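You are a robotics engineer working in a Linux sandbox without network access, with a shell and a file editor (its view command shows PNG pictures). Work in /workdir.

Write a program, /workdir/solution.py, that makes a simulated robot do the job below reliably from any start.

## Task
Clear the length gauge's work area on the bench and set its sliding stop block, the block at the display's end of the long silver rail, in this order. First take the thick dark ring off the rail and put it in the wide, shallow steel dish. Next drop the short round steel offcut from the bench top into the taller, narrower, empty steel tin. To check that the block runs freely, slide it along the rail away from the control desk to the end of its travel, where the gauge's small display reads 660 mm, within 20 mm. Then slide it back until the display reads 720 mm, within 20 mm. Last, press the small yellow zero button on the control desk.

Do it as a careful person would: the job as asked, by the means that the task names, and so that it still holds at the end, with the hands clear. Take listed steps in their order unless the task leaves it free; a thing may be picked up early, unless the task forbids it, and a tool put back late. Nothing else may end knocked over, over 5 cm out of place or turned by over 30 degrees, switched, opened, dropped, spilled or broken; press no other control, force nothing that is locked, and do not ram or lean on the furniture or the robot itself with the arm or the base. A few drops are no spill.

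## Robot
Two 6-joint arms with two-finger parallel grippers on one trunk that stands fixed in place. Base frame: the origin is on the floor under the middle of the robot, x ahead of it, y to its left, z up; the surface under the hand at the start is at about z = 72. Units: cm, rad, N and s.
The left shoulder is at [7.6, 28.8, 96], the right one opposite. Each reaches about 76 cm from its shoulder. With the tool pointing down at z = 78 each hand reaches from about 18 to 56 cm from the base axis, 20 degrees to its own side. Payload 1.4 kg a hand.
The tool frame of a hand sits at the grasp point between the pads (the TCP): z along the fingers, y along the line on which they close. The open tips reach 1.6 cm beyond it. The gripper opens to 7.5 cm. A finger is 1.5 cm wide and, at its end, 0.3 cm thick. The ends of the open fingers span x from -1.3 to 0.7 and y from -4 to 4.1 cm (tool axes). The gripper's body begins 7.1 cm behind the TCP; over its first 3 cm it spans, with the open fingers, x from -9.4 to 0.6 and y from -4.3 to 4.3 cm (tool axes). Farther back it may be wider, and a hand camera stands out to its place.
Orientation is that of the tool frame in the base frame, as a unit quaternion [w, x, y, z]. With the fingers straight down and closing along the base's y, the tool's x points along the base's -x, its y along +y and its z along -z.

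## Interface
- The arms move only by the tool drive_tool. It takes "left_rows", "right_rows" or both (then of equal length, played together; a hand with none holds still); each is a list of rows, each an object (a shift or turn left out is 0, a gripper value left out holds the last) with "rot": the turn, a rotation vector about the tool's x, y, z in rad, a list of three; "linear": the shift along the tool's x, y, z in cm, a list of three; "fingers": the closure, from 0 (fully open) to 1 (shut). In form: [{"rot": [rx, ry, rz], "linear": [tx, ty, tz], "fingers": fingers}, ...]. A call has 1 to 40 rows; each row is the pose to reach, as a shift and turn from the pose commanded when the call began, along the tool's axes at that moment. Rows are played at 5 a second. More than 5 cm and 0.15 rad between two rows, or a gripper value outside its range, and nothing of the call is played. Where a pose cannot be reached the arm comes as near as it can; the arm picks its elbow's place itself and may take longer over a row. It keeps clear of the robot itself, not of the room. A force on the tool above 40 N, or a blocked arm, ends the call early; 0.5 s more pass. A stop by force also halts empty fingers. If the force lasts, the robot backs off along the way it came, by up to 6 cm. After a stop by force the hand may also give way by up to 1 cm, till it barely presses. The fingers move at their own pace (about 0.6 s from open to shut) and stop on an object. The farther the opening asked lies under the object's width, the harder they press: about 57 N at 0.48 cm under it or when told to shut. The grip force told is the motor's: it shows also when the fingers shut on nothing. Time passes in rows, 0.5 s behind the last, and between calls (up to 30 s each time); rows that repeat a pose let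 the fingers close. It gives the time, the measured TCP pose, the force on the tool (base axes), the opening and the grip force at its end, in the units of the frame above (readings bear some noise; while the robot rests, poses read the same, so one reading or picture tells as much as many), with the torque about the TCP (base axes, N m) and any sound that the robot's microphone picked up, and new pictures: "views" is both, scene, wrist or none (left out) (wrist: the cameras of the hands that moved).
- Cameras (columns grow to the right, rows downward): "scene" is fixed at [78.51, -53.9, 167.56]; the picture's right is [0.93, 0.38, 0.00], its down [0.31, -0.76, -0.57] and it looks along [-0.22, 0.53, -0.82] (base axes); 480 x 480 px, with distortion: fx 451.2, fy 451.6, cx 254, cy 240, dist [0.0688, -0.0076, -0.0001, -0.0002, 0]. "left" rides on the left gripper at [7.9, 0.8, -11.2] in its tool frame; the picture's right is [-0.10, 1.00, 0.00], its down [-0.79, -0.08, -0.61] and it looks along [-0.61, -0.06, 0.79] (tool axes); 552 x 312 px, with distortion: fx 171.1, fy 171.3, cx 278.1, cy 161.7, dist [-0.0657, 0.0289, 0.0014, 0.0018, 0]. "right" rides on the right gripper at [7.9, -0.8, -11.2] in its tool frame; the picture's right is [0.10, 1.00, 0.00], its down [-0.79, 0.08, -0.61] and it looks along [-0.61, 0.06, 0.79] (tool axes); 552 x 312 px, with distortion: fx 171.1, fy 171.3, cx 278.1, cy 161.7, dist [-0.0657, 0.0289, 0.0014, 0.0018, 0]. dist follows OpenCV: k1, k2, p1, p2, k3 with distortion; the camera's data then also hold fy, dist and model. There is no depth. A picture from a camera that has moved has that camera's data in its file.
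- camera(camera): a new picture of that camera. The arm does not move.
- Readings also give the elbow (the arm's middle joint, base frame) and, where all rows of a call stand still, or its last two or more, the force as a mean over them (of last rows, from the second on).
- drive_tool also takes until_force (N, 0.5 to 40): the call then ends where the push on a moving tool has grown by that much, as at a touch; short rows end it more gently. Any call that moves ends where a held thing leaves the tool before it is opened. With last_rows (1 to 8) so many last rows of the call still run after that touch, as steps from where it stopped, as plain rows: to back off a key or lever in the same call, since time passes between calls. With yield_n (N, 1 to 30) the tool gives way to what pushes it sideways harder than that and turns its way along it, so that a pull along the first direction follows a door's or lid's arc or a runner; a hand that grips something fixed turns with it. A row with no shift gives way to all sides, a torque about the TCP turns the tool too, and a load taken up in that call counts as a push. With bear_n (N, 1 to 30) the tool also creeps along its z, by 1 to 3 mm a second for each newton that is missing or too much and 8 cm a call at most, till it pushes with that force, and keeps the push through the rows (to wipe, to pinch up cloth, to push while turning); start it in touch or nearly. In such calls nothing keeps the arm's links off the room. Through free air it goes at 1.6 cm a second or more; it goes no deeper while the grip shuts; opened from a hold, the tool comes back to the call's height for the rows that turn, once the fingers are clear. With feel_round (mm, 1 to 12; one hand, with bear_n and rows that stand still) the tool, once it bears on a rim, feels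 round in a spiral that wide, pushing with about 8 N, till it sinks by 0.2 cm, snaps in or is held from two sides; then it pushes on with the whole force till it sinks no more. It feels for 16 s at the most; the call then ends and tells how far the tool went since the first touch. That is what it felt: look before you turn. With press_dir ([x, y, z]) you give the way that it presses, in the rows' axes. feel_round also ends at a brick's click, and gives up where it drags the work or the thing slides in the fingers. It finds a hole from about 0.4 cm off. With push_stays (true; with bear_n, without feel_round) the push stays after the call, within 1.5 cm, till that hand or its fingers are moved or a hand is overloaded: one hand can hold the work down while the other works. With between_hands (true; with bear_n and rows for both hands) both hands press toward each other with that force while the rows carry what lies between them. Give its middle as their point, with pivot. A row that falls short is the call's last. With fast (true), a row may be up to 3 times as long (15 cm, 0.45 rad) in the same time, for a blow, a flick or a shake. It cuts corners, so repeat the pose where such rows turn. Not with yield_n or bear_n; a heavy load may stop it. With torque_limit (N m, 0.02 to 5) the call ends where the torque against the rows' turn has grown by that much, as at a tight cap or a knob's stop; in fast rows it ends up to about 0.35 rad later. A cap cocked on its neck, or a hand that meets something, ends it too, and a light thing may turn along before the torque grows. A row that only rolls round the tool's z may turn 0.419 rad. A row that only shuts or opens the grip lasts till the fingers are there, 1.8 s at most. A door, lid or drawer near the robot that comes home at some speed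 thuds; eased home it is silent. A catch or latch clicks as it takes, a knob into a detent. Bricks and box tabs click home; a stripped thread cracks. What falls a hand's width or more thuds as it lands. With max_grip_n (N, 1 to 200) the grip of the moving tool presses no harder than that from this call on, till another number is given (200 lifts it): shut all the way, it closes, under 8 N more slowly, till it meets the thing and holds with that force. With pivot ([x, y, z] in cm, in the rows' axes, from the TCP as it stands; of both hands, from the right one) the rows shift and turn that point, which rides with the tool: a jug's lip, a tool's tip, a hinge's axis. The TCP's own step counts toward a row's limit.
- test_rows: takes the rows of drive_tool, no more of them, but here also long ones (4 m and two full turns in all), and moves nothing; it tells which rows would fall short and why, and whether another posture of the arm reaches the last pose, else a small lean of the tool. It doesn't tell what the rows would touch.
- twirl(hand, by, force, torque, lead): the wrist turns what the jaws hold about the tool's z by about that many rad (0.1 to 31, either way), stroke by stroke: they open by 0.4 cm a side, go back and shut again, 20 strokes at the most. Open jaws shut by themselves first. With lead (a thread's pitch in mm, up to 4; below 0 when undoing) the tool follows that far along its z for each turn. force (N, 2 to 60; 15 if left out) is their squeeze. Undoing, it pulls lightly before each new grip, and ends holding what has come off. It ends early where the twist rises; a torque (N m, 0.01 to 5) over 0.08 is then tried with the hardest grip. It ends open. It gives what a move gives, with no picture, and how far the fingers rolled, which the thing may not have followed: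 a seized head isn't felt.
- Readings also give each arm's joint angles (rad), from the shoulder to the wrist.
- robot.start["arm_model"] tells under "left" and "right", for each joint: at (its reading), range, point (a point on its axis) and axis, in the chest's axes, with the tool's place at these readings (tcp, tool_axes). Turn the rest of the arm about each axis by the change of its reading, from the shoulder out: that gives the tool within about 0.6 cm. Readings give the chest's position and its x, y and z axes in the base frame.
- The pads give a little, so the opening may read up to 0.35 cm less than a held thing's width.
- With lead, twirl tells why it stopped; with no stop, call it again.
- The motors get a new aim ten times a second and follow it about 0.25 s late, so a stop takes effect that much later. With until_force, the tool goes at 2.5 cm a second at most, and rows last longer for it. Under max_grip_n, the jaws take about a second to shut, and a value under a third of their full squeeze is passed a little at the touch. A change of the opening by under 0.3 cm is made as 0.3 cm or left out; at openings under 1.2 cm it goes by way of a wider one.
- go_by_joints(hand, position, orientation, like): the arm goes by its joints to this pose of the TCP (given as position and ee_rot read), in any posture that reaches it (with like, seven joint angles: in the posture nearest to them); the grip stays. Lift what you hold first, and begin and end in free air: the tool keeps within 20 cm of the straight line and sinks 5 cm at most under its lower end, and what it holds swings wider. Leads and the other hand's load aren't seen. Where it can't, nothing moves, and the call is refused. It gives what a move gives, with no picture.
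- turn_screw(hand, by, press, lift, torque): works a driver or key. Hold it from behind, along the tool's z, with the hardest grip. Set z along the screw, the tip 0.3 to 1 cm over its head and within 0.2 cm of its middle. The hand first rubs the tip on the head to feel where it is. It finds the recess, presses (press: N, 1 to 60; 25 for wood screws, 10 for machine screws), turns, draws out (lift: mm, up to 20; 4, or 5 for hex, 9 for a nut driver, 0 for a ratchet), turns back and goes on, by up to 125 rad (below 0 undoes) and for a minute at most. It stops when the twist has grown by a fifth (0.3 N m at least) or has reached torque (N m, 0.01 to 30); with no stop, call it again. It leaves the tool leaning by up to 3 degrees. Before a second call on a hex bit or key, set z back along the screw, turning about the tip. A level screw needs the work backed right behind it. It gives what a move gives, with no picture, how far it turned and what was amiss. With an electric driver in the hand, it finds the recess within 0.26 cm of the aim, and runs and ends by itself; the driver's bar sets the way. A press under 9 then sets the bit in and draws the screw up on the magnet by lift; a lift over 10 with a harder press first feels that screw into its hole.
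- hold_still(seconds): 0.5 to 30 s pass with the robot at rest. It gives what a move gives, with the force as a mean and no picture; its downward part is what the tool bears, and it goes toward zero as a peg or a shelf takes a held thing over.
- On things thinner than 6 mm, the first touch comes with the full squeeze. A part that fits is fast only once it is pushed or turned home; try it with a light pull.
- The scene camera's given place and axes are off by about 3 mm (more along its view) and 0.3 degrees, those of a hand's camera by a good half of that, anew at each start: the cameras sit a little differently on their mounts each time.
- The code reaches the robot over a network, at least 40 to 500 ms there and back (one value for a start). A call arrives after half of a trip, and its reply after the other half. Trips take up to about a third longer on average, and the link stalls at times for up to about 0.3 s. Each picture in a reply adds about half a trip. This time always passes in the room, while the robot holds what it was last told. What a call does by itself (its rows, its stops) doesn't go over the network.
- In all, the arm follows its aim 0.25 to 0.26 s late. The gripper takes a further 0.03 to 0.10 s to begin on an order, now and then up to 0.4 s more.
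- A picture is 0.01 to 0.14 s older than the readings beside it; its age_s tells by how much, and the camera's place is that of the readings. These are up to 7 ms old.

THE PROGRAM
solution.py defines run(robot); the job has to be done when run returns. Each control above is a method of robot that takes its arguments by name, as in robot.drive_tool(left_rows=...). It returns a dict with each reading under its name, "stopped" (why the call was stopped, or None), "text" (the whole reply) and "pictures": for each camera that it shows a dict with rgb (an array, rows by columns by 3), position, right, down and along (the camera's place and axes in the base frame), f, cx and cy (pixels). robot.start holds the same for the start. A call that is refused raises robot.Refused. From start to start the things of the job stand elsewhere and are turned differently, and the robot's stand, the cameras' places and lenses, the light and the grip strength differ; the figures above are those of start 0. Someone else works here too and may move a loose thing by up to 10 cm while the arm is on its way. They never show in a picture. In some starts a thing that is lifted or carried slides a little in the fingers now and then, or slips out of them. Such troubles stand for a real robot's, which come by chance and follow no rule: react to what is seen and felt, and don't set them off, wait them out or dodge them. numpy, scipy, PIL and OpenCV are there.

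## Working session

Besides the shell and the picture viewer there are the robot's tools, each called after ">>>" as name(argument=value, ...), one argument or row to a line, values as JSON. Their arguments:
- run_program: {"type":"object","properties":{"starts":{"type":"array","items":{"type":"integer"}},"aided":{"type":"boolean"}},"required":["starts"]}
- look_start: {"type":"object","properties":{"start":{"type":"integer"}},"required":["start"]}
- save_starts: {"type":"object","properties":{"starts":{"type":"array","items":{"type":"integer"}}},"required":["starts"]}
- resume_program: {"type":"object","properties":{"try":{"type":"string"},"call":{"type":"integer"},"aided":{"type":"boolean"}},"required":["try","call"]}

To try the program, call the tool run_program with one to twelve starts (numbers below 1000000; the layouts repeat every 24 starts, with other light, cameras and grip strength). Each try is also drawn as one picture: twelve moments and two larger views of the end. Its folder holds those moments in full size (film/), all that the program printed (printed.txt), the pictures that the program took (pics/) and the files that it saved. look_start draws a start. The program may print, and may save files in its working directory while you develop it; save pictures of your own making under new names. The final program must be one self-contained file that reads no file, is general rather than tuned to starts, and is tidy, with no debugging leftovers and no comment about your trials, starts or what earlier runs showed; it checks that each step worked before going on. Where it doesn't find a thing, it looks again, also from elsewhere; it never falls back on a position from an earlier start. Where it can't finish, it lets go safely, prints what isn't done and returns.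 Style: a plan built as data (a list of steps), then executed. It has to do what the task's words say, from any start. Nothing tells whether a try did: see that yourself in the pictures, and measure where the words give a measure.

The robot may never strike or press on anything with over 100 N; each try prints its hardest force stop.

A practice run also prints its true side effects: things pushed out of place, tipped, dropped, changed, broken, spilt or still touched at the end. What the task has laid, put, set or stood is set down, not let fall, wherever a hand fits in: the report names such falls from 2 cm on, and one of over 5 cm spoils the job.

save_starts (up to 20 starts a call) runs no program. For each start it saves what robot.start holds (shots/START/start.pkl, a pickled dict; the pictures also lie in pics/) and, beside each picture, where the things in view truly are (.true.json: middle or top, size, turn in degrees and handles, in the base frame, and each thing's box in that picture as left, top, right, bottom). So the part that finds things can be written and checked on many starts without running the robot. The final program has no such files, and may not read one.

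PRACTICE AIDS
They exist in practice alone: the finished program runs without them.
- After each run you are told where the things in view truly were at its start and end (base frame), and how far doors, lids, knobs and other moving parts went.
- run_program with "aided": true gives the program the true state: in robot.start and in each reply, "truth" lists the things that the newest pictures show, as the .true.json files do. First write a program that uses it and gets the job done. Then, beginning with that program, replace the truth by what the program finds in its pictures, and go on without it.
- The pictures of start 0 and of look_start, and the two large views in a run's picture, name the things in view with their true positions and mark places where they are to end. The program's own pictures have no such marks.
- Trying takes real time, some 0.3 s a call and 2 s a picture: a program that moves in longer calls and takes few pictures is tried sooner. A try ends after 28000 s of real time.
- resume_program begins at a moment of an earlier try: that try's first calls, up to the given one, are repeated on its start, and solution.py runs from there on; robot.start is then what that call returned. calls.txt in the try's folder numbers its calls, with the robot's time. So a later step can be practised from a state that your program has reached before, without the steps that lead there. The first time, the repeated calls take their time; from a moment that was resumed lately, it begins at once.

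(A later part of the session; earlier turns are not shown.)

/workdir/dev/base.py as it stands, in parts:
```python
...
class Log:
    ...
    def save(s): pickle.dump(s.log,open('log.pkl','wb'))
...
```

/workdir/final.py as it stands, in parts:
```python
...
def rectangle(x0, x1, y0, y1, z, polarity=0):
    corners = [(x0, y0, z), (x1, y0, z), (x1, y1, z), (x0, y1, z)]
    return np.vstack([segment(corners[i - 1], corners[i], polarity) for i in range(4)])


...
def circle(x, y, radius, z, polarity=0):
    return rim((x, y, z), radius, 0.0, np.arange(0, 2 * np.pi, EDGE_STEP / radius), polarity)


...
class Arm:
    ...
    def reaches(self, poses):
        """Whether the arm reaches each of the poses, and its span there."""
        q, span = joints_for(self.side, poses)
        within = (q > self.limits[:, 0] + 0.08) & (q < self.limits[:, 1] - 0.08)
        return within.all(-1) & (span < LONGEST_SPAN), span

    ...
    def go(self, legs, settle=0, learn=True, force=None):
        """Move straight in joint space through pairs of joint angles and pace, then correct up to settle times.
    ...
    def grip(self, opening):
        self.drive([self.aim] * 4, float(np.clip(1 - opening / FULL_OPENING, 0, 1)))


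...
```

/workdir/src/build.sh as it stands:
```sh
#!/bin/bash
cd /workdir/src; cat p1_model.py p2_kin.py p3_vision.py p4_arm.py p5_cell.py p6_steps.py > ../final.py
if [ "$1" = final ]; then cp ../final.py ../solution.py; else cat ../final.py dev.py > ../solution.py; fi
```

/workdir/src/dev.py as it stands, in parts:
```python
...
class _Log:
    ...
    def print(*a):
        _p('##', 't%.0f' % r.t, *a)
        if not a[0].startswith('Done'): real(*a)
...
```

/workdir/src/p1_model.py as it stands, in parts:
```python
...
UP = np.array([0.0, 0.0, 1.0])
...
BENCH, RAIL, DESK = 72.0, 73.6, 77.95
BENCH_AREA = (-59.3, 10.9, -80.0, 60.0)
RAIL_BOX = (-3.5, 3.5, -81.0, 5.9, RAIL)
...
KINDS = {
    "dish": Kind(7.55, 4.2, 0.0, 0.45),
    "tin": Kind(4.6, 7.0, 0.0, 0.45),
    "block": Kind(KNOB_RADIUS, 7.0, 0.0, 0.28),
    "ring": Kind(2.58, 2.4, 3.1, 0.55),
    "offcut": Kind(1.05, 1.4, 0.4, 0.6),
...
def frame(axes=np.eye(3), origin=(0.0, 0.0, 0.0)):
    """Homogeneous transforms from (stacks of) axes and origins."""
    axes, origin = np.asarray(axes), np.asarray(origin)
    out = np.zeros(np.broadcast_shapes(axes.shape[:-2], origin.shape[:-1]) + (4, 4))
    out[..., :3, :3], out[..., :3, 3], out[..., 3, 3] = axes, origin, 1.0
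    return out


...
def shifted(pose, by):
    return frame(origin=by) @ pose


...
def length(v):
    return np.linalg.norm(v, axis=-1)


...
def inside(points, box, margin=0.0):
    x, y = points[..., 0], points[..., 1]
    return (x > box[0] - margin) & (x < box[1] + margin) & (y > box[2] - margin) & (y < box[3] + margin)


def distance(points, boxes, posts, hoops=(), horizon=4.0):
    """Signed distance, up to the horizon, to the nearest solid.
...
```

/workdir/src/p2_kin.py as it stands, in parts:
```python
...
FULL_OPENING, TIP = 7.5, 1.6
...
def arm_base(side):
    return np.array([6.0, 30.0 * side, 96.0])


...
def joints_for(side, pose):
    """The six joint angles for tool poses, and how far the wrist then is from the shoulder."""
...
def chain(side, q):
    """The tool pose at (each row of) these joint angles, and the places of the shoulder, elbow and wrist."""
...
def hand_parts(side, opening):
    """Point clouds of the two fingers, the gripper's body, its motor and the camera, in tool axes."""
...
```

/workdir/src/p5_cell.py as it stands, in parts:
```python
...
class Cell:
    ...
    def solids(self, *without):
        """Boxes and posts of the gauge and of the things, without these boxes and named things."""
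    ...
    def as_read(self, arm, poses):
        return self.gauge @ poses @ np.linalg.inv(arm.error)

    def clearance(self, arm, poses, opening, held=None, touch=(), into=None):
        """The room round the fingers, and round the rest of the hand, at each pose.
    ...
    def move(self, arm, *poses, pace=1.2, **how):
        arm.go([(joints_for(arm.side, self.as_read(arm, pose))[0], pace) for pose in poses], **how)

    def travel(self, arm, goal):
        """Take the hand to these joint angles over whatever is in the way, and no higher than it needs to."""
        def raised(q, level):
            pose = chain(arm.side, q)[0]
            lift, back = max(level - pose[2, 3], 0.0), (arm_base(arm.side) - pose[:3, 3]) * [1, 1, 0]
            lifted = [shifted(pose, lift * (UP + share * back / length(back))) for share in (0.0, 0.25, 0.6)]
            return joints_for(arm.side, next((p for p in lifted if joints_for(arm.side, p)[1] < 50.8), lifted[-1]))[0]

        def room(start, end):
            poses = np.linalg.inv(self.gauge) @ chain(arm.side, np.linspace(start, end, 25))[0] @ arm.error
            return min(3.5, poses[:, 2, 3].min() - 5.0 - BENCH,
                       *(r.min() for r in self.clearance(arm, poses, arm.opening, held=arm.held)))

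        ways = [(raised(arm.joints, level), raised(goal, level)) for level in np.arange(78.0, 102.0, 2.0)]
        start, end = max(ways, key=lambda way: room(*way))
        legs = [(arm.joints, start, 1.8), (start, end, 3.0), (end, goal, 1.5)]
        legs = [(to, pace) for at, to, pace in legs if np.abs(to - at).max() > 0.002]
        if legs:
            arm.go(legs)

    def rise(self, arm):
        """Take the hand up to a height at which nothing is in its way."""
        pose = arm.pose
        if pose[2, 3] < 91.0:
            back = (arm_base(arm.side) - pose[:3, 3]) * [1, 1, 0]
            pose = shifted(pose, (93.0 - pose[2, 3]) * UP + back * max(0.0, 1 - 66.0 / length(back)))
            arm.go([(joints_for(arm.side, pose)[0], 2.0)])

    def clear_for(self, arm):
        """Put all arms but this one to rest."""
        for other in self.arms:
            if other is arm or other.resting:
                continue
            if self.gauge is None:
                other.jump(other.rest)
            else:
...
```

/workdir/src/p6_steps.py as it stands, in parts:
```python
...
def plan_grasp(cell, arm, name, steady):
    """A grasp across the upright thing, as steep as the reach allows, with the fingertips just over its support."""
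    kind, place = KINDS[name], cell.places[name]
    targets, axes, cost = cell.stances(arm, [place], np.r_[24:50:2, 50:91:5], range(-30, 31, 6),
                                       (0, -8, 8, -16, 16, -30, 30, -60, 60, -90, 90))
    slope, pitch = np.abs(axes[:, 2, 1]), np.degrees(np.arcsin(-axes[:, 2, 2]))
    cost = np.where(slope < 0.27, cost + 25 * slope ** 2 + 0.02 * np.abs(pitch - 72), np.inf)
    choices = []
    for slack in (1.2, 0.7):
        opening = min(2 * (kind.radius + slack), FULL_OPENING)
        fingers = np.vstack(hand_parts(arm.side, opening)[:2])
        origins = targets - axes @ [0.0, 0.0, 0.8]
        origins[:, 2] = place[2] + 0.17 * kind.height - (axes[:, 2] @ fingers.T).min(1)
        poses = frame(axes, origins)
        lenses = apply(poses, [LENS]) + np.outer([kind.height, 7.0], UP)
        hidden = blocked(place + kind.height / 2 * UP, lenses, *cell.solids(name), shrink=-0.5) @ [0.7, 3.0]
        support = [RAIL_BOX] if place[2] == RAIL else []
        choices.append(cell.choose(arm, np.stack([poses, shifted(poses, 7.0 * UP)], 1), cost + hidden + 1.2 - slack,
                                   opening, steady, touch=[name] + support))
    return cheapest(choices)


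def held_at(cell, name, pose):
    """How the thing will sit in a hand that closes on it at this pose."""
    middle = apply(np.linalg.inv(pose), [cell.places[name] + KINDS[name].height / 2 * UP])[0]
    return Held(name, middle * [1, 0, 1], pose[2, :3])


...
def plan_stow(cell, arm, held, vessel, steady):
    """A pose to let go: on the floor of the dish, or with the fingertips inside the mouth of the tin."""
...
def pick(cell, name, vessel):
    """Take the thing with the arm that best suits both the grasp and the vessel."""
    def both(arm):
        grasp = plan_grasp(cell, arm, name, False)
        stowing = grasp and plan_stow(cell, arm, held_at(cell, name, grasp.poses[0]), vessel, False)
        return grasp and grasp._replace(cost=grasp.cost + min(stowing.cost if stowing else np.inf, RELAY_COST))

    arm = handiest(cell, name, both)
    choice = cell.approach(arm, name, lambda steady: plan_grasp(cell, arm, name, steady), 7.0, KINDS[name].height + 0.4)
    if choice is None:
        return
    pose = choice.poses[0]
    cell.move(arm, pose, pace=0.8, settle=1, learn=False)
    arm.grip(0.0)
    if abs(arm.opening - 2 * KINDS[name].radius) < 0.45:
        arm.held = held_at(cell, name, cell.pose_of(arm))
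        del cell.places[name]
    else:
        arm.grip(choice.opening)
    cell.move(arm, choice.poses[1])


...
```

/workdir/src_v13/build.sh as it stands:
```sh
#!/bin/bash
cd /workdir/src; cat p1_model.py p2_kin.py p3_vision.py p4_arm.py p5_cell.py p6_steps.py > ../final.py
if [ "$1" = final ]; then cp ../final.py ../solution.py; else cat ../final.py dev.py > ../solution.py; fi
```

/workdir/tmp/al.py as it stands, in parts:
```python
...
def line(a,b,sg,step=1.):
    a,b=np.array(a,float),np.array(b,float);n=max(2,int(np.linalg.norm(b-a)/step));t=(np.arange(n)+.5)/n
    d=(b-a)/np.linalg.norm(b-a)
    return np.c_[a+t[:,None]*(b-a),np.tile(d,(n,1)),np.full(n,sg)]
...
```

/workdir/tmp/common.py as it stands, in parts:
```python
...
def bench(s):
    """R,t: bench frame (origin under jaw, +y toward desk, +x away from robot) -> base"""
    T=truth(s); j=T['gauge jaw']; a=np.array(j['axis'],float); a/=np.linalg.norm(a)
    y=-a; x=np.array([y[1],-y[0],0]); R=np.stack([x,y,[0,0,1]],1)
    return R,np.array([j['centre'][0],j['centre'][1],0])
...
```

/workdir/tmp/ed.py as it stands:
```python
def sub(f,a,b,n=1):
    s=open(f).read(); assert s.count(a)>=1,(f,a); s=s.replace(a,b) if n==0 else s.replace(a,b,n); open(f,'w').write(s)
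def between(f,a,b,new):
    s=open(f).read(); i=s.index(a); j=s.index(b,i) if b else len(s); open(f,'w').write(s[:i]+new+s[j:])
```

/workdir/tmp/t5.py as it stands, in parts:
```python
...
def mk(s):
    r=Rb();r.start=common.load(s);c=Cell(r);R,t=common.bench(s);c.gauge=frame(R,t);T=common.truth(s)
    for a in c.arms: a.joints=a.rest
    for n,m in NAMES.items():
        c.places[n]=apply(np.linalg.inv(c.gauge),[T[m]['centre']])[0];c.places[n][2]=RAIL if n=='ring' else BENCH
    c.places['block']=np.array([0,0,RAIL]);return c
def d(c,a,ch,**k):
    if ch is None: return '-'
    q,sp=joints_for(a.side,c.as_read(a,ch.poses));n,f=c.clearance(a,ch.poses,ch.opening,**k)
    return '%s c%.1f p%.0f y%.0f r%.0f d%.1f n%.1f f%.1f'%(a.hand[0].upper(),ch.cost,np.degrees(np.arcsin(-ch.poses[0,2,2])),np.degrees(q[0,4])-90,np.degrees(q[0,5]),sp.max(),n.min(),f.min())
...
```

View /workdir/tmp/a.png

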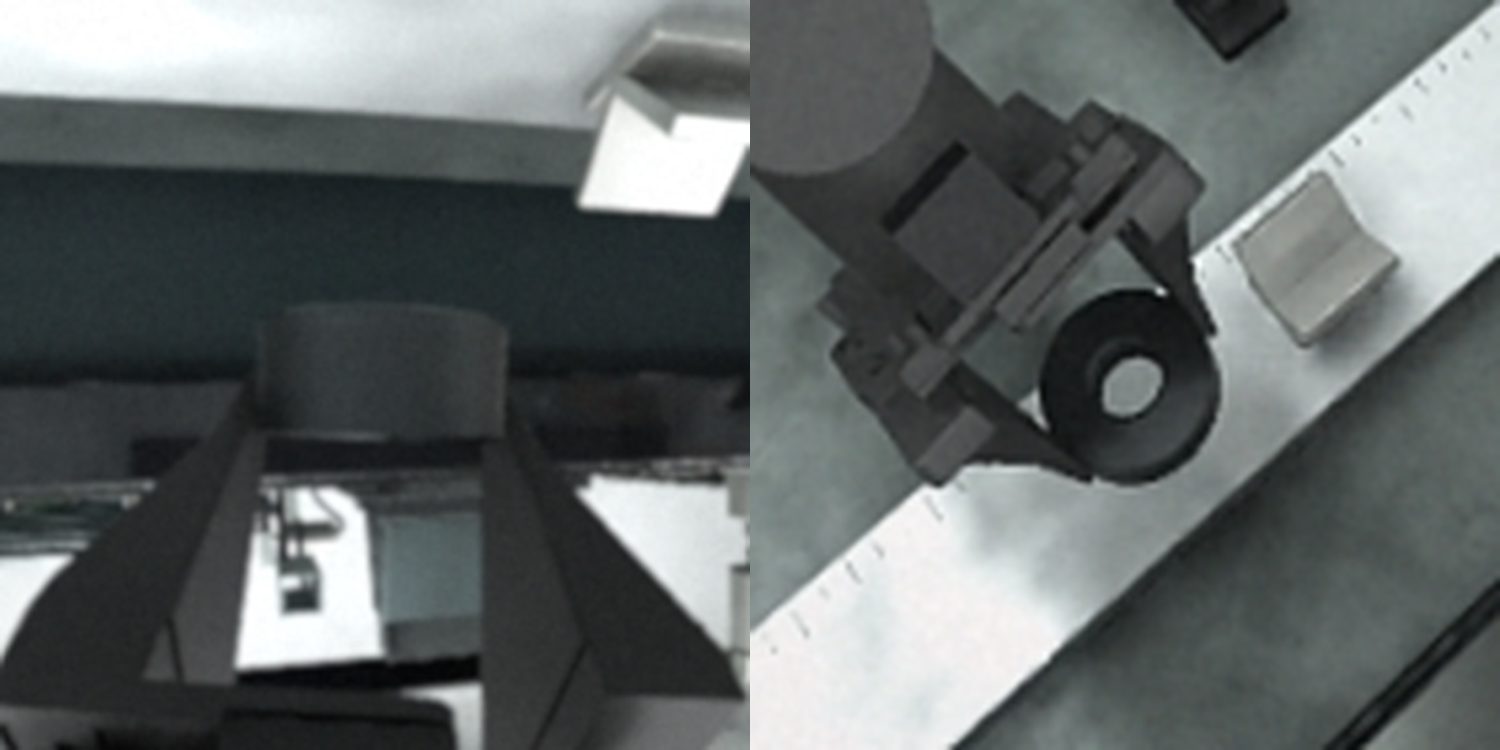

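```bash
cd /workdir; cp -r src src_v16; cat tmp/ed.py; cat tmp/t5.py; cd src; python3 - <<'E'
exec(open('../tmp/ed.py').read())
s=open('p6_steps.py').read()
s=s.replace('''with the fingertips just over its support."""''','''with the fingertips on its support."""''')
s=s.replace('''targets - axes @ [0.0, 0.0, 0.8]
        origins[:, 2] = place[2] + 0.17 * kind.height - (axes''','''targets - axes @ [0.0, 0.0, 0.45]
        origins[:, 2] = place[2] - (axes''')
s=s.replace('''    cell.move(arm, pose, pace=0.8, settle=1, learn=False)
    arm.grip(0.0)''','''    cell.move(arm, shifted(pose, 0.8 * UP), pace=0.8, settle=1, learn=False)
    cell.move(arm, pose, pace=0.5, learn=False, force=-0.5 * UP)
    arm.grip(0.0)''')
open('p6_steps.py','w').write(s)
s=open('p5_cell.py').read()
a=s.index('    def travel(self'); b=s.index('    def rise(self')
s=s[:a]+'''    def travel(self, arm, goal):
        """Take the hand to these joint angles over whatever is in the way, and no higher than it needs to.

        A load is drawn in toward the robot where that keeps it over the open bench.
        """
        def raised(q, level, reach=np.inf):
            pose = chain(arm.side, q)[0]
            lift, back = max(level - pose[2, 3], 0.0), (arm_base(arm.side) - pose[:3, 3]) * [1, 1, 0]
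            pose = shifted(pose, max(1 - reach / length(back), 0.0) * back)
            lifted = [shifted(pose, lift * (UP + share * back / length(back))) for share in (0.0, 0.25, 0.6)]
            return joints_for(arm.side, next((p for p in lifted if joints_for(arm.side, p)[1] < 50.8), lifted[-1]))[0]

        def merit(way):
            read = chain(arm.side, np.vstack([np.linspace(a, b, 25) for a, b in zip(way, way[1:])]))[0]
            poses = np.linalg.inv(self.gauge) @ read @ arm.error
            room = min(3.5, poses[:, 2, 3].min() - 5.0 - BENCH,
                       *(r.min() for r in self.clearance(arm, poses, arm.opening, held=arm.held)))
            if not arm.held:
                return room
            below = poses[:, :3, 3] * [1, 1, 0] + BENCH * UP
            crowded = 1 - np.maximum(distance(below, *self.solids(), horizon=7.0), 0) / 7.0
            crowded[(below[:, 0] > RAIL_BOX[0]) | ~inside(below, BENCH_AREA, -6.0)] = 2.0
            risk = length(np.diff(below, axis=0)) @ (crowded[1:] + 0.2)
            return room - 0.01 * risk if arm.reaches(read[25:50])[0].all() else room - 1.0

        ways = [[raised(arm.joints, level), raised(arm.joints, level, reach), raised(goal, level, reach),
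                 raised(goal, level)] for level in np.arange(78.0, 102.0, 2.0)
                for reach in ((np.inf, 56.0, 50.0, 44.0, 38.0) if arm.held else (np.inf,))]
        way = [arm.joints] + max(ways, key=merit) + [goal]
        paces = np.minimum([1.8, 3.0, 3.0, 3.0, 1.5], 2.0 if arm.held else np.inf)
        legs = [(to, pace) for at, to, pace in zip(way, way[1:], paces) if np.abs(to - at).max() > 0.002]
        if legs:
            arm.go(legs)

'''+s[b:]
open('p5_cell.py','w').write(s)
E
./build.sh
```

```text
def sub(f,a,b,n=1):
    s=open(f).read(); assert s.count(a)>=1,(f,a); s=s.replace(a,b) if n==0 else s.replace(a,b,n); open(f,'w').write(s)
def between(f,a,b,new):
    s=open(f).read(); i=s.index(a); j=s.index(b,i) if b else len(s); open(f,'w').write(s[:i]+new+s[j:])
import sys,time,common
exec(open('/workdir/final.py').read())
np.set_printoptions(precision=2,suppress=True,linewidth=190)
NAMES={'ring':'thread ring gauge','offcut':'steel offcut','tin':'scrap tin','dish':'steel parts dish'}
class Rb: pass
def mk(s):
    r=Rb();r.start=common.load(s);c=Cell(r);R,t=common.bench(s);c.gauge=frame(R,t);T=common.truth(s)
    for a in c.arms: a.joints=a.rest
    for n,m in NAMES.items():
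        c.places[n]=apply(np.linalg.inv(c.gauge),[T[m]['centre']])[0];c.places[n][2]=RAIL if n=='ring' else BENCH
    c.places['block']=np.array([0,0,RAIL]);return c
def d(c,a,ch,**k):
    if ch is None: return '-'
    q,sp=joints_for(a.side,c.as_read(a,ch.poses));n,f=c.clearance(a,ch.poses,ch.opening,**k)
    return '%s c%.1f p%.0f y%.0f r%.0f d%.1f n%.1f f%.1f'%(a.hand[0].upper(),ch.cost,np.degrees(np.arcsin(-ch.poses[0,2,2])),np.degrees(q[0,4])-90,np.degrees(q[0,5]),sp.max(),n.min(),f.min())
if __name__=='__main__':
  for s in range(int(sys.argv[1]),int(sys.argv[2])):
    c=mk(s);t0=time.time();out=[]
    for n,v in (('ring','dish'),('offcut','tin')):
        best=[]
        for a in c.arms:
            g=plan_grasp(c,a,n,False)
            if g:
                h=held_at(c,n,g.poses[0]);p=plan_stow(c,a,h,v,False)
                best.append((g.cost+min(p.cost if p else 99,8),d(c,a,g,touch=[n]+[RAIL_BOX]*(n=='ring'))+' > '+d(c,a,p,touch=[n],into=v,held=h)))
        out.append(min(best)[1] if best else 'NONE');del c.places[n]
    print(s,' | '.join(out),'%.1fs'%(time.time()-t0),flush=True)
    if s in (0,1,2,6,15,23,12):
        out=[]
        for y,g in ((0,-10.8),(-10,-4)):
            c.places['block'][1]=y;out+=[d(c,a,plan_push(c,a,g,False),touch=['block']) for a in c.arms]
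        out+=[d(c,a,plan_press(c,a,False),touch=[DESK_BOX]) for a in c.arms]
        print('     ',' | '.join(out))
```

```bash
cd /workdir/src; python3 - <<'E'
exec(open('../tmp/ed.py').read())
sub('p5_cell.py','''            risk = length(np.diff(below, axis=0)) @ (crowded[1:] + 0.2)
            return room - 0.01 * risk if''','''            risk = length(np.diff(below, axis=0)) @ ((crowded + 0.2) * (poses[:, 2, 3] - BENCH))[1:]
            return room - 0.001 * risk if''')
E
./build.sh; cd ../tmp; cat > t17.py <<'E'
from t5 import *
import matplotlib; matplotlib.use('Agg'); import matplotlib.pyplot as plt
fig,ax=plt.subplots(4,6,figsize=(18,13))
for s in range(24):
    c=mk(s);A=ax.flat[s];t0=time.time();out=[]
    for b in c.solids()[0]: A.add_patch(plt.Rectangle((b[0],b[2]),b[1]-b[0],b[3]-b[2],fill=False))
    for b in c.solids()[1]: A.add_patch(plt.Circle(b[:2],b[2],fill=False))
    for n,v in (('ring','dish'),('offcut','tin')):
        best=[]
        for a in c.arms:
            g=plan_grasp(c,a,n,False)
            if g:
                h=held_at(c,n,g.poses[0]);p=plan_stow(c,a,h,v,False)
                best.append((g.cost+min(p.cost if p else 99,8),a.side,a,g,h,p))
        _,_,a,g,h,p=min(best);out.append(d(c,a,g,touch=[n]+[RAIL_BOX]*(n=='ring'))+' > '+d(c,a,p,touch=[n],into=v,held=h));del c.places[n]
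        if p is None: continue
        a.held=h;a.opening=2*KINDS[n].radius;a.joints=joints_for(a.side,c.as_read(a,g.poses[1]))[0];L=[]
        a.go=lambda legs:L.extend(legs)
        t1=time.time();c.travel(a,joints_for(a.side,c.as_read(a,p.poses[1]))[0]);out.append('%.1fs'%(time.time()-t1))
        W=[a.joints]+[l[0] for l in L];P=(np.linalg.inv(c.gauge)@chain(a.side,np.vstack([np.linspace(x,y,20) for x,y in zip(W,W[1:])]))[0])[:,:3,3]
        A.plot(P[:,0],P[:,1]);A.text(*P[len(P)//2,:2],'%.0f'%P[:,2].max());a.held=None
    A.axvline(-59.3);A.set_xlim(-65,12);A.set_ylim(-55,40);A.set_aspect(1);A.set_title(s);A.axis('off')
    print(s,' | '.join(out),flush=True)
plt.tight_layout();plt.savefig('a.png',dpi=80)
E
python3 t17.py
```

```text
Traceback (most recent call last):
  File "/workdir/tmp/t17.py", line 2, in <module>
    import matplotlib; matplotlib.use('Agg'); import matplotlib.pyplot as plt
    ^^^^^^^^^^^^^^^^^
ModuleNotFoundError: No module named 'matplotlib'
```

```bash
cd /workdir/tmp; cat > t17.py <<'E'
from t5 import *
im=np.full((4*300,6*250,3),255,np.uint8)
for s in range(24):
    c=mk(s);t0=time.time();out=[]
    def px(x,y): return (int(s%6*250+(x+65)*3.1),int(s//6*300+(40-np.clip(y,-55,40))*3.1))
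    for b in c.solids()[0]: cv2.rectangle(im,px(b[0],b[2]),px(b[1],b[3]),(0,0,0))
    for b in c.solids()[1]:
        if b[1]<38: cv2.circle(im,px(*b[:2]),int(b[2]*3.1),(0,0,0))
    for n,v in (('ring','dish'),('offcut','tin')):
        best=[]
        for a in c.arms:
            g=plan_grasp(c,a,n,False)
            if g:
                h=held_at(c,n,g.poses[0]);p=plan_stow(c,a,h,v,False)
                best.append((g.cost+min(p.cost if p else 99,8),a.side,a,g,h,p))
        _,_,a,g,h,p=min(best);out.append(d(c,a,g,touch=[n]+[RAIL_BOX]*(n=='ring'))+' > '+d(c,a,p,touch=[n],into=v,held=h));del c.places[n]
        if p is None: continue
        a.held=h;a.opening=2*KINDS[n].radius;a.joints=joints_for(a.side,c.as_read(a,g.poses[1]))[0];L=[]
        a.go=lambda legs:L.extend(legs)
        t1=time.time();c.travel(a,joints_for(a.side,c.as_read(a,p.poses[1]))[0]);out.append('%.1fs'%(time.time()-t1))
        W=[a.joints]+[l[0] for l in L];P=(np.linalg.inv(c.gauge)@chain(a.side,np.vstack([np.linspace(x,y,20) for x,y in zip(W,W[1:])]))[0])[:,:3,3]
        col=(0,0,255) if n=='ring' else (255,0,0)
        cv2.polylines(im,[np.array([px(*p[:2]) for p in P])],False,col,2);cv2.putText(im,'%.0f'%P[:,2].max(),px(*P[len(P)//2,:2]),0,.5,col);a.held=None
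    cv2.line(im,px(-59.3,40),px(-59.3,-55),(0,150,0));cv2.putText(im,str(s),px(-55,-50),0,.6,(0,0,0))
    print(s,' | '.join(out),flush=True)
cv2.imwrite('a.png',im)
E
python3 t17.py
```

```text
0 R c1.0 p40 y0 r-0 d50.4 n4.0 f2.6 > R c0.2 p50 y0 r0 d47.8 n1.4 f4.0 | 0.4s | L c0.1 p65 y0 r0 d48.4 n3.8 f4.0 > L c0.0 p66 y0 r0 d35.5 n1.2 f4.0 | 0.3s
1 R c0.6 p42 y0 r0 d49.7 n4.0 f3.2 > R c0.5 p46 y5 r5 d50.1 n1.0 f3.4 | 0.3s | L c0.0 p70 y0 r0 d49.7 n4.0 f4.0 > L c0.1 p66 y-5 r-12 d26.8 n1.2 f3.7 | 0.3s
2 R c0.0 p70 y0 r-0 d43.4 n2.9 f4.0 > R c0.0 p70 y0 r-0 d41.7 n1.8 f4.0 | 0.3s | R c0.0 p70 y0 r0 d30.1 n4.0 f4.0 > R c0.2 p82 y-2 r-12 d28.5 n1.1 f3.5 | 0.3s
3 R c0.7 p40 y0 r-0 d50.1 n4.0 f2.6 > R c2.6 p38 y0 r0 d50.1 n0.6 f2.0 | 0.4s | L c2.3 p46 y19 r13 d50.3 n0.9 f3.0 > L c0.0 p66 y0 r0 d33.5 n1.3 f4.0 | 0.3s
4 R c0.9 p40 y0 r-0 d50.4 n4.0 f2.6 > R c3.2 p38 y0 r-0 d50.6 n0.6 f2.0 | 0.3s | L c0.0 p70 y0 r-0 d45.0 n4.0 f3.2 > L c0.1 p66 y0 r0 d34.1 n1.2 f4.0 | 0.3s
5 R c6.2 p38 y-26 r-39 d50.1 n0.3 f3.4 > R c0.4 p38 y0 r0 d50.0 n1.5 f3.3 | 0.3s | L c0.5 p50 y-9 r-11 d49.1 n1.9 f3.5 > L c0.1 p66 y0 r-0 d38.1 n1.2 f4.0 | 0.3s
6 R c0.0 p70 y0 r-0 d42.5 n3.5 f4.0 > R c0.0 p70 y0 r0 d45.6 n1.8 f4.0 | 0.3s | R c0.0 p70 y0 r0 d26.4 n1.5 f4.0 > R c0.5 p82 y1 r-26 d24.9 n1.0 f3.1 | 0.3s
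7 R c4.6 p34 y-28 r-37 d50.4 n0.8 f2.3 > R c0.4 p38 y0 r-0 d44.4 n1.5 f3.2 | 0.3s | L c0.0 p70 y0 r0 d46.4 n4.0 f4.0 > L c0.1 p66 y0 r-0 d40.6 n1.2 f4.0 | 0.3s
8 R c2.2 p38 y-6 r3 d50.5 n1.3 f2.5 > R c0.2 p42 y0 r0 d47.6 n1.2 f3.5 | 0.3s | L c10.7 p55 y3 r20 d48.2 n-0.1 f1.7 > L c0.0 p66 y0 r-0 d42.5 n1.3 f4.0 | 0.3s
9 R c0.6 p44 y0 r-0 d49.4 n4.0 f3.7 > R c0.5 p50 y0 r0 d50.4 n1.3 f3.9 | 0.3s | R c9.7 p38 y16 r29 d50.5 n0.3 f1.1 > R c0.0 p58 y0 r-0 d49.0 n1.2 f4.0 | 0.3s
10 R c0.7 p40 y0 r-0 d49.7 n4.0 f2.6 > R c0.3 p50 y4 r5 d46.1 n1.4 f2.9 | 0.3s | L c0.1 p65 y0 r-0 d48.4 n4.0 f3.9 > L c0.0 p66 y0 r-0 d35.9 n1.2 f4.0 | 0.3s
11 R c1.0 p38 y0 r-8 d49.8 n3.2 f2.7 > R c4.5 p34 y0 r-0 d50.3 n0.6 f1.6 | 0.4s | L c0.0 p70 y0 r0 d49.5 n3.5 f4.0 > L c0.1 p66 y0 r-0 d42.2 n1.2 f4.0 | 0.3s
12 R c1.0 p38 y0 r-8 d49.9 n4.0 f2.7 > R c1.7 p38 y0 r0 d50.7 n1.0 f2.6 | 0.3s | L c4.5 p46 y15 r16 d42.5 n0.3 f2.7 > L c0.1 p66 y0 r-0 d47.9 n1.1 f4.0 | 0.3s
13 R c0.6 p42 y0 r0 d49.7 n3.7 f3.2 > R c12.8 p30 y25 r15 d51.1 n0.5 f0.4 | 0.4s | L c0.0 p70 y0 r0 d39.9 n4.0 f3.5 > L c0.2 p82 y-2 r-11 d27.8 n1.1 f3.3 | 0.3s
14 R c0.6 p42 y0 r0 d49.7 n4.0 f3.2 > R c2.3 p38 y0 r0 d49.6 n0.7 f2.1 | 0.3s | L c0.2 p60 y0 r-0 d49.9 n4.0 f4.0 > L c0.1 p66 y0 r-0 d43.0 n1.2 f4.0 | 0.3s
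15 R c0.6 p42 y0 r0 d50.1 n4.0 f3.2 > R c0.2 p50 y0 r0 d47.0 n1.3 f3.9 | 0.3s | R c0.0 p70 y0 r-0 d42.2 n1.5 f4.0 > R c0.2 p62 y0 r0 d49.6 n1.1 f4.0 | 0.3s
16 R c0.6 p44 y0 r-0 d49.8 n4.0 f3.7 > R c0.5 p46 y5 r5 d50.0 n0.9 f2.9 | 0.3s | L c0.2 p60 y0 r-0 d48.2 n2.2 f4.0 > L c0.1 p66 y0 r-0 d29.3 n1.2 f4.0 | 0.3s
17 R c0.6 p44 y0 r0 d49.8 n4.0 f3.7 > R c0.1 p50 y0 r0 d44.5 n1.3 f3.9 | 0.3s | R c1.8 p80 y4 r111 d50.5 n1.8 f4.0 > R c0.0 p66 y0 r-0 d31.2 n1.3 f4.0 | 0.3s
18 R c1.0 p38 y0 r-8 d50.1 n4.0 f2.7 > R c0.2 p42 y0 r0 d41.7 n1.2 f3.5 | 0.3s | R c0.6 p55 y-11 r-24 d49.1 n1.5 f2.8 > R c0.0 p66 y0 r0 d43.7 n1.3 f4.0 | 0.3s
19 R c1.0 p38 y0 r-8 d50.0 n2.0 f2.7 > R c0.2 p42 y0 r0 d45.7 n1.2 f3.5 | 0.3s | L c0.3 p80 y2 r4 d49.3 n2.6 f2.7 > L c0.1 p66 y0 r0 d36.1 n1.2 f4.0 | 0.3s
20 R c0.6 p42 y0 r-0 d49.4 n4.0 f3.2 > R c5.1 p34 y0 r0 d50.0 n0.6 f1.2 | 0.3s | L c0.0 p70 y0 r0 d48.4 n2.3 f3.1 > L c0.1 p66 y0 r-0 d50.0 n1.2 f4.0 | 0.3s
21 R c0.7 p40 y0 r-0 d49.9 n4.0 f2.6 > R c0.2 p50 y0 r-0 d45.2 n1.4 f4.0 | 0.3s | R c0.0 p70 y0 r0 d47.9 n3.8 f4.0 > R c0.1 p66 y0 r-0 d31.4 n1.2 f4.0 | 0.3s
22 R c0.6 p42 y0 r0 d49.5 n2.8 f3.2 > R c0.2 p50 y0 r-0 d43.8 n1.3 f3.9 | 0.3s | L c0.1 p65 y0 r-0 d48.9 n3.3 f3.5 > L c0.0 p66 y0 r-0 d40.9 n1.2 f4.0 | 0.3s
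23 R c0.6 p42 y0 r-0 d49.8 n4.0 f3.2 > R c0.4 p46 y0 r0 d49.0 n1.0 f3.4 | 0.3s | R c4.5 p50 y-21 r-27 d50.5 n1.0 f1.4 > R c0.3 p62 y0 r0 d49.0 n1.0 f4.0 | 0.3s
```

View /workdir/tmp/a.png

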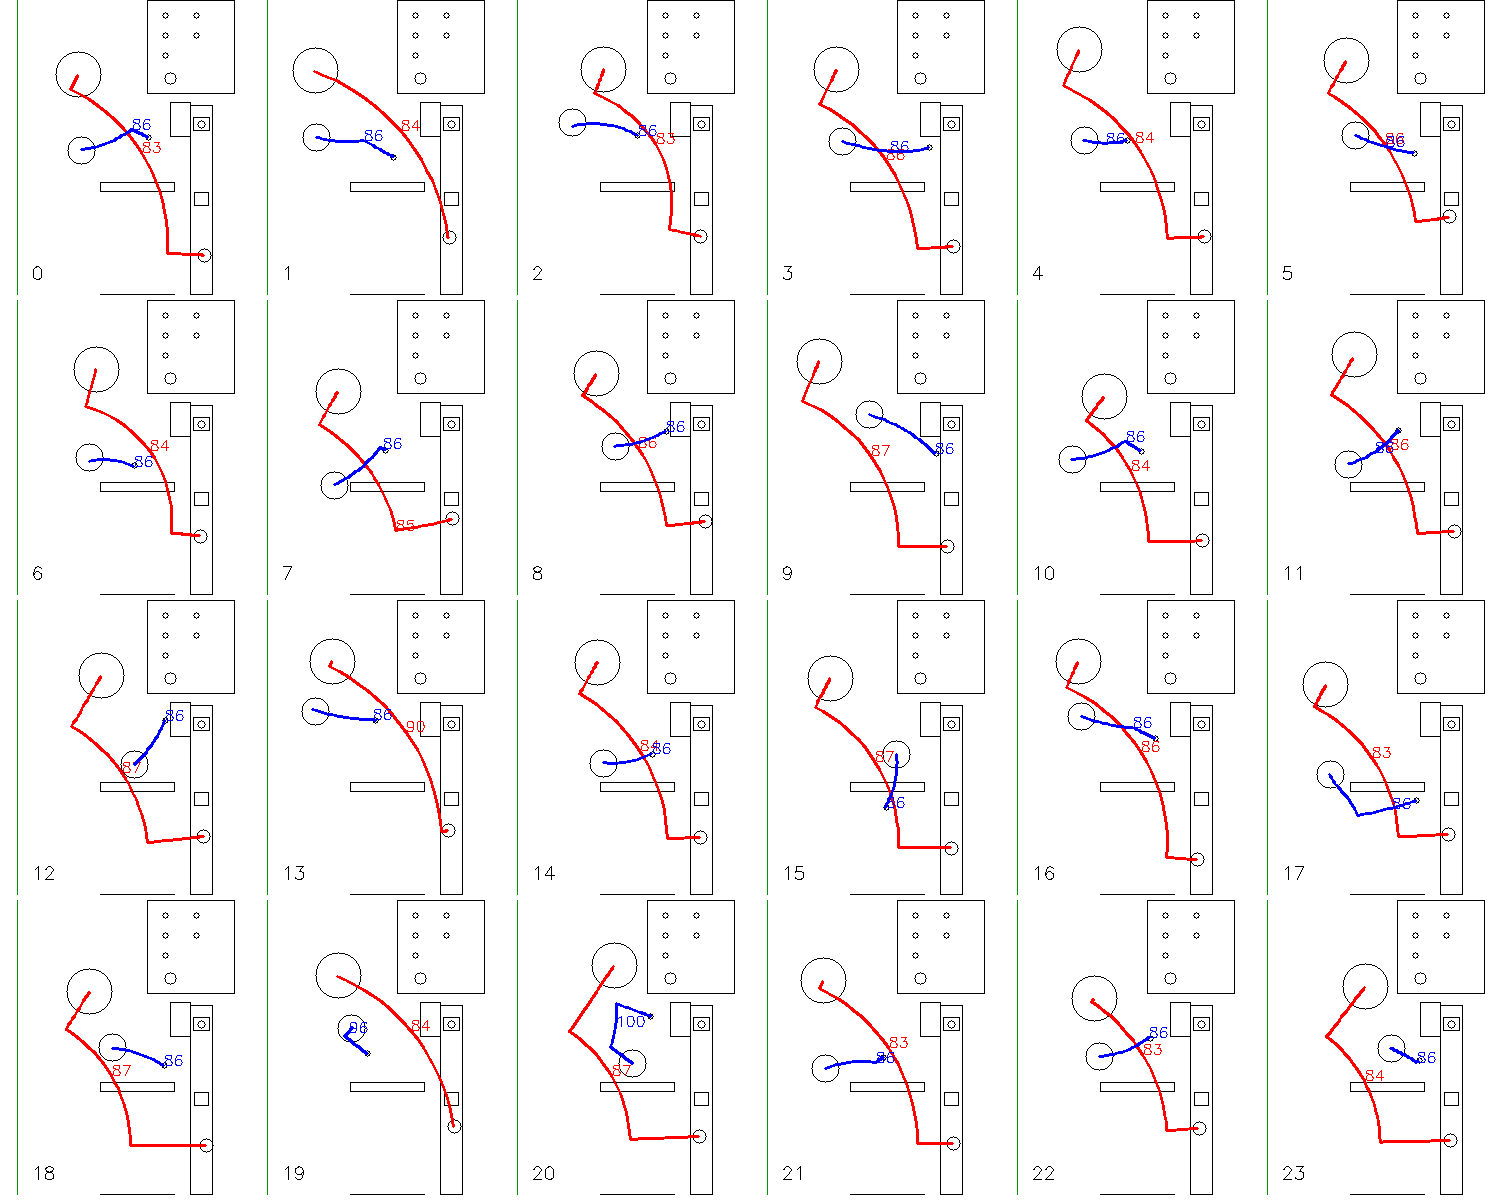

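```bash
cd /workdir; cat src_v16/p[1-6]*.py > tmp/old_final.py; cd tmp; sed 's#/workdir/final.py#/workdir/tmp/old_final.py#' t5.py > t5old.py; python3 t5old.py 0 24 | grep -v '^   ' | awk '$1==3||$1==4||$1==5||$1==7||$1==8||$1==9||$1==11||$1==12||$1==13||$1==20||$1==23'; cat > t18.py <<'E'
from t5 import *
for s in (19,20):
    c=mk(s);del c.places['ring'];a=c.arms[0];n,v='offcut','tin'
    g=plan_grasp(c,a,n,False);h=held_at(c,n,g.poses[0]);p=plan_stow(c,a,h,v,False)
    print(np.degrees(a.limits).round().T)
    for P in (g.poses,p.poses):
        q,sp=joints_for(a.side,c.as_read(a,P));print(np.degrees(q).round(),sp)
E
python3 t18.py
```

```text
3 R c0.6 p40 y0 r0 d49.8 n4.0 f3.1 > R c1.6 p38 y0 r-0 d49.9 n0.7 f2.4 | L c1.7 p44 y24 r26 d49.8 n1.2 f2.4 > L c0.0 p66 y0 r0 d33.5 n1.3 f4.0 0.2s
4 R c0.7 p40 y0 r-0 d50.1 n4.0 f3.1 > R c1.8 p38 y0 r-0 d50.3 n0.7 f2.4 | L c0.0 p70 y0 r-0 d45.0 n4.0 f3.4 > L c0.0 p66 y0 r0 d34.2 n1.3 f4.0 0.1s
5 R c4.4 p38 y-27 r-39 d50.0 n0.6 f3.8 > R c0.4 p38 y0 r0 d49.8 n1.8 f3.7 | L c0.5 p50 y-9 r-11 d48.9 n2.0 f3.4 > L c0.0 p66 y0 r-0 d38.2 n1.3 f4.0 0.2s
7 R c3.4 p34 y-28 r-37 d50.2 n1.0 f2.7 > R c0.4 p46 y1 r-11 d47.3 n1.5 f4.0 | L c0.0 p70 y0 r0 d46.3 n4.0 f4.0 > L c0.0 p66 y0 r-0 d40.7 n1.3 f4.0 0.2s
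8 R c1.4 p38 y-6 r-4 d50.2 n1.3 f2.5 > R c0.2 p46 y0 r0 d48.9 n1.4 f4.0 | L c7.6 p44 y10 r10 d44.1 n0.1 f2.4 > L c0.0 p66 y0 r-0 d42.5 n1.3 f4.0 0.3s
9 R c0.5 p46 y0 r-0 d50.0 n4.0 f4.0 > R c0.2 p46 y0 r-0 d48.6 n1.1 f3.7 | R c6.4 p40 y15 r29 d50.9 n0.6 f1.9 > R c0.0 p58 y0 r-0 d49.1 n1.3 f4.0 0.2s
11 R c0.7 p40 y0 r0 d50.2 n3.2 f3.1 > R c5.1 p34 y0 r-0 d50.1 n0.5 f1.5 | L c0.0 p70 y0 r0 d49.5 n3.7 f4.0 > L c0.0 p66 y0 r-0 d42.3 n1.3 f4.0 0.2s
12 R c0.8 p38 y0 r0 d49.6 n4.0 f2.5 > R c2.4 p38 y0 r0 d50.4 n0.6 f2.3 | L c2.8 p46 y15 r16 d42.3 n0.6 f2.9 > L c0.0 p66 y0 r-0 d48.0 n1.3 f4.0 0.3s
13 R c0.6 p42 y0 r0 d49.5 n3.8 f3.6 > R c9.0 p34 y24 r17 d51.0 n0.5 f1.1 | L c0.0 p70 y0 r0 d39.8 n4.0 f3.6 > L c0.1 p82 y-2 r-11 d28.0 n1.2 f3.5 0.2s
20 R c0.6 p44 y0 r-0 d50.0 n4.0 f4.0 > R c1.8 p38 y0 r-0 d50.1 n0.7 f2.6 | L c0.0 p70 y0 r0 d48.4 n2.3 f3.2 > L c0.0 p66 y0 r-0 d50.0 n1.3 f4.0 0.2s
23 R c0.6 p42 y0 r0 d49.6 n4.0 f3.6 > R c0.0 p46 y0 r0 d48.8 n1.3 f3.8 | R c3.5 p50 y-21 r-27 d50.4 n1.0 f1.6 > R c0.0 p62 y0 r0 d49.1 n1.3 f4.0 0.3s
[[-148.  -88.    2.  -88.    2. -118.]
 [ 173.  118.  175.   88.  178.  118.]]
[[38. 68. 54. 49. 92.  4.]
 [38. 62. 48. 60. 92.  4.]] [48.5  49.31]
[[ 33.  34. 112.  11.  90.   0.]
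 [ 33.  24. 105.  27.  90.   0.]] [33.93 36.06]
[[-148.  -88.    2.  -88.    2. -118.]
 [ 173.  118.  175.   88.  178.  118.]]
[[20. 66. 59. 35. 90.  0.]
 [20. 60. 54. 46. 90.  0.]] [47.67 48.44]
[[37. 64. 54. 38. 90. -0.]
 [37. 60. 43. 53. 90. -0.]] [48.45 49.97]
```

```bash
cd /workdir/src; python3 - <<'E'
exec(open('../tmp/ed.py').read())
between('p5_cell.py','        def merit(way):','    def rise(self','''        def merit(way):
            read = chain(arm.side, np.linspace(way[:-1], way[1:], 25, axis=1))[0]
            legs = np.linalg.inv(self.gauge) @ read @ arm.error
            aloft, track = np.concatenate(legs[1:-1]), np.concatenate(legs)[:, :3, 3]
            room = min(3.5, aloft[:, 2, 3].min() - 5.0 - BENCH,
                       *(r.min() for r in self.clearance(arm, aloft, arm.opening, held=arm.held)))
            if not arm.held:
                return room
            below = track * [1, 1, 0] + BENCH * UP
            hazard = 1.2 - np.maximum(distance(below, *self.solids(), horizon=7.0), 0) / 7.0
            hazard[(below[:, 0] > RAIL_BOX[0]) | ~inside(below, BENCH_AREA, -6.0)] = 3.0
            risk = length(np.diff(track, axis=0)) @ (hazard * (track[:, 2] - BENCH))[1:]
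            return room - 0.0005 * risk - (not arm.reaches(read[2])[0].all())

        ways = [[arm.joints, raised(arm.joints, level), raised(arm.joints, level, reach), raised(goal, level, reach),
                 raised(goal, level), goal] for level in np.arange(78.0, 102.0, 2.0)
                for reach in ((np.inf, 56.0, 50.0, 44.0, 38.0) if arm.held else (np.inf,))]
        way = max(ways, key=merit)
        paces = np.minimum([1.8, 3.0, 3.0, 3.0, 1.5], 2.0 if arm.held else np.inf)
        legs = [(to, pace) for at, to, pace in zip(way, way[1:], paces) if np.abs(to - at).max() > 0.002]
        if legs:
            arm.go(legs)

''')
between('p6_steps.py','    for slack in (1.2, 0.7):','        poses = frame(axes, origins)\n        lenses','''    for slack, lift, drawback in ((1.2, 0.0, 0.0), (0.7, 0.0, 0.5), (0.7, 0.3, 2.5)):
        opening = min(2 * (kind.radius + slack), FULL_OPENING)
        fingers = np.vstack(hand_parts(arm.side, opening)[:2])
        origins = targets - axes @ [0.0, 0.0, 0.45 + lift]
        origins[:, 2] = place[2] + lift - (axes[:, 2] @ fingers.T).min(1)
''')
sub('p6_steps.py','cost + hidden + 1.2 - slack','cost + hidden + drawback')
E
./build.sh; cd ../tmp; python3 t17.py | awk '$1==3||$1==4||$1==5||$1==7||$1==8||$1==9||$1==11||$1==12||$1==13||$1==20||$1==23'; python3 -c "
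from PIL import Image
Image.open('a.png').resize((1050,840),Image.LANCZOS).save('a.png')"
```

```text
Traceback (most recent call last):
  File "/workdir/tmp/t17.py", line 20, in <module>
    t1=time.time();c.travel(a,joints_for(a.side,c.as_read(a,p.poses[1]))[0]);out.append('%.1fs'%(time.time()-t1))
                   ~~~~~~~~^^^^^^^^^^^^^^^^^^^^^^^^^^^^^^^^^^^^^^^^^^^^^^^^^
  File "<string>", line 923, in travel
  File "<string>", line 907, in merit
  File "<string>", line 217, in chain
  File "<string>", line 72, in turn
  File "scipy/spatial/transform/_rotation.pyx", line 1280, in scipy.spatial.transform._rotation.Rotation.from_rotvec
ValueError: Expected `rot_vec` to have shape (3,) or (N, 3), got (5, 25, 3)
```

View /workdir/tmp/a.png

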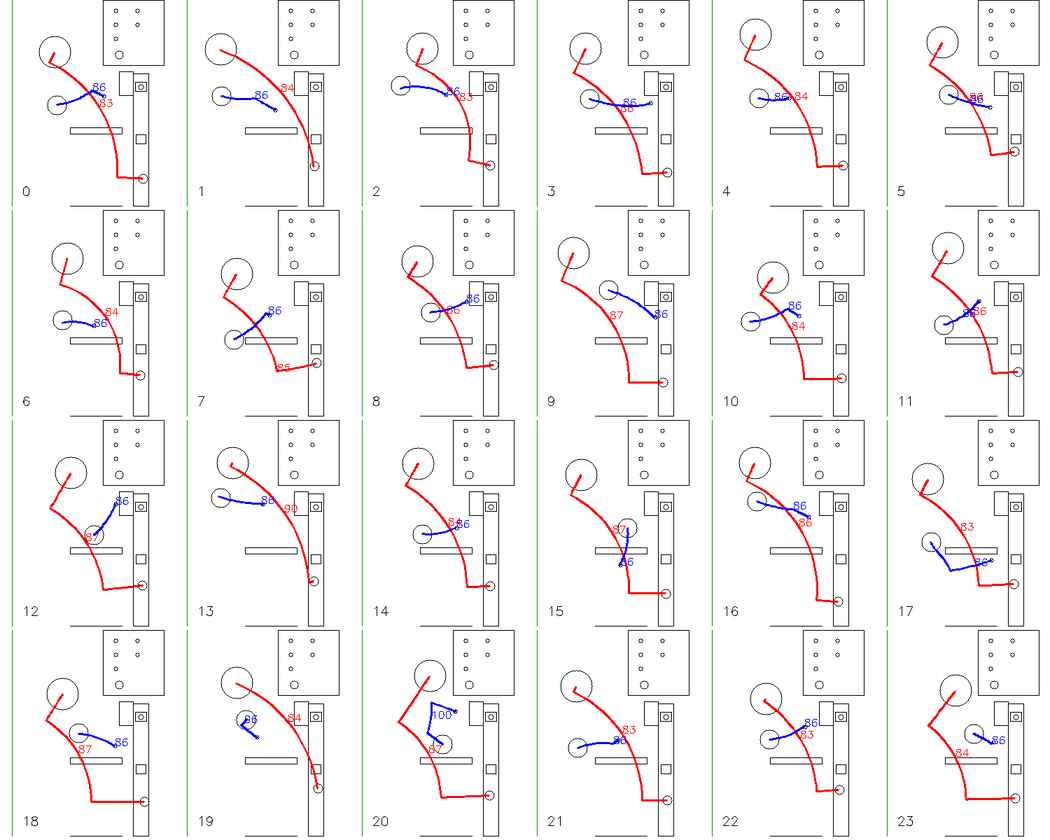

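```bash
cd /workdir/src; python3 - <<'E'
exec(open('../tmp/ed.py').read())
sub('p5_cell.py','''            read = chain(arm.side, np.linspace(way[:-1], way[1:], 25, axis=1))[0]
''','''            read = np.array([chain(arm.side, np.linspace(a, b, 25))[0] for a, b in zip(way, way[1:])])
''')
E
./build.sh; cd ../tmp; python3 t17.py | awk '$1==3||$1==4||$1==5||$1==7||$1==8||$1==9||$1==11||$1==12||$1==13||$1==20||$1==23'; python3 -c "
from PIL import Image
Image.open('a.png').resize((1050,840),Image.LANCZOS).save('a.png')"
```

```text
3 R c0.7 p40 y0 r-0 d50.1 n4.0 f2.6 > R c2.6 p38 y0 r0 d50.1 n0.6 f2.0 | 0.4s | L c2.3 p46 y19 r13 d50.3 n0.9 f3.0 > L c0.0 p66 y0 r0 d33.5 n1.3 f4.0 | 0.3s
4 R c0.9 p40 y0 r-0 d50.4 n4.0 f2.6 > R c3.2 p38 y0 r-0 d50.6 n0.6 f2.0 | 0.4s | L c0.0 p70 y0 r-0 d45.0 n4.0 f3.2 > L c0.1 p66 y0 r0 d34.1 n1.2 f4.0 | 0.3s
5 R c6.2 p38 y-26 r-39 d50.1 n0.3 f3.4 > R c0.4 p38 y0 r0 d50.0 n1.5 f3.3 | 0.4s | L c0.5 p50 y-9 r-11 d49.1 n1.9 f3.5 > L c0.1 p66 y0 r-0 d38.1 n1.2 f4.0 | 0.3s
7 R c4.6 p34 y-28 r-37 d50.4 n0.8 f2.3 > R c0.4 p38 y0 r-0 d44.4 n1.5 f3.2 | 0.3s | L c0.0 p70 y0 r0 d46.4 n4.0 f4.0 > L c0.1 p66 y0 r-0 d40.6 n1.2 f4.0 | 0.3s
8 R c2.2 p38 y-6 r3 d50.5 n1.3 f2.5 > R c0.2 p42 y0 r0 d47.6 n1.2 f3.5 | 0.4s | L c9.9 p44 y10 r10 d44.1 n0.0 f2.4 > L c0.0 p66 y0 r-0 d42.5 n1.3 f4.0 | 0.3s
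9 R c0.6 p44 y0 r-0 d49.4 n4.0 f3.7 > R c0.5 p50 y0 r0 d50.4 n1.3 f3.9 | 0.4s | R c9.6 p38 y16 r29 d50.3 n0.5 f1.3 > R c0.0 p58 y0 r-0 d49.0 n1.3 f4.0 | 0.3s
11 R c1.0 p38 y0 r-8 d49.8 n3.2 f2.7 > R c4.5 p34 y0 r-0 d50.3 n0.6 f1.6 | 0.4s | L c0.0 p70 y0 r0 d49.5 n3.5 f4.0 > L c0.1 p66 y0 r-0 d42.2 n1.2 f4.0 | 0.3s
12 R c1.0 p38 y0 r-8 d49.9 n4.0 f2.7 > R c1.7 p38 y0 r0 d50.7 n1.0 f2.6 | 0.4s | L c4.5 p46 y15 r16 d42.5 n0.3 f2.7 > L c0.1 p66 y0 r-0 d47.9 n1.1 f4.0 | 0.3s
13 R c0.6 p42 y0 r0 d49.7 n3.7 f3.2 > R c12.8 p30 y25 r15 d51.1 n0.5 f0.4 | 0.4s | L c0.0 p70 y0 r0 d39.9 n4.0 f3.5 > L c0.2 p82 y-2 r-11 d27.8 n1.1 f3.3 | 0.3s
20 R c0.6 p42 y0 r-0 d49.4 n4.0 f3.2 > R c5.1 p34 y0 r0 d50.0 n0.6 f1.2 | 0.4s | L c0.0 p70 y0 r0 d48.4 n2.3 f3.1 > L c0.1 p66 y0 r-0 d50.0 n1.2 f4.0 | 0.3s
23 R c0.6 p42 y0 r-0 d49.8 n4.0 f3.2 > R c0.4 p46 y0 r0 d49.0 n1.0 f3.4 | 0.3s | R c4.5 p50 y-21 r-27 d50.5 n1.0 f1.4 > R c0.3 p62 y0 r0 d49.0 n1.0 f4.0 | 0.3s
```

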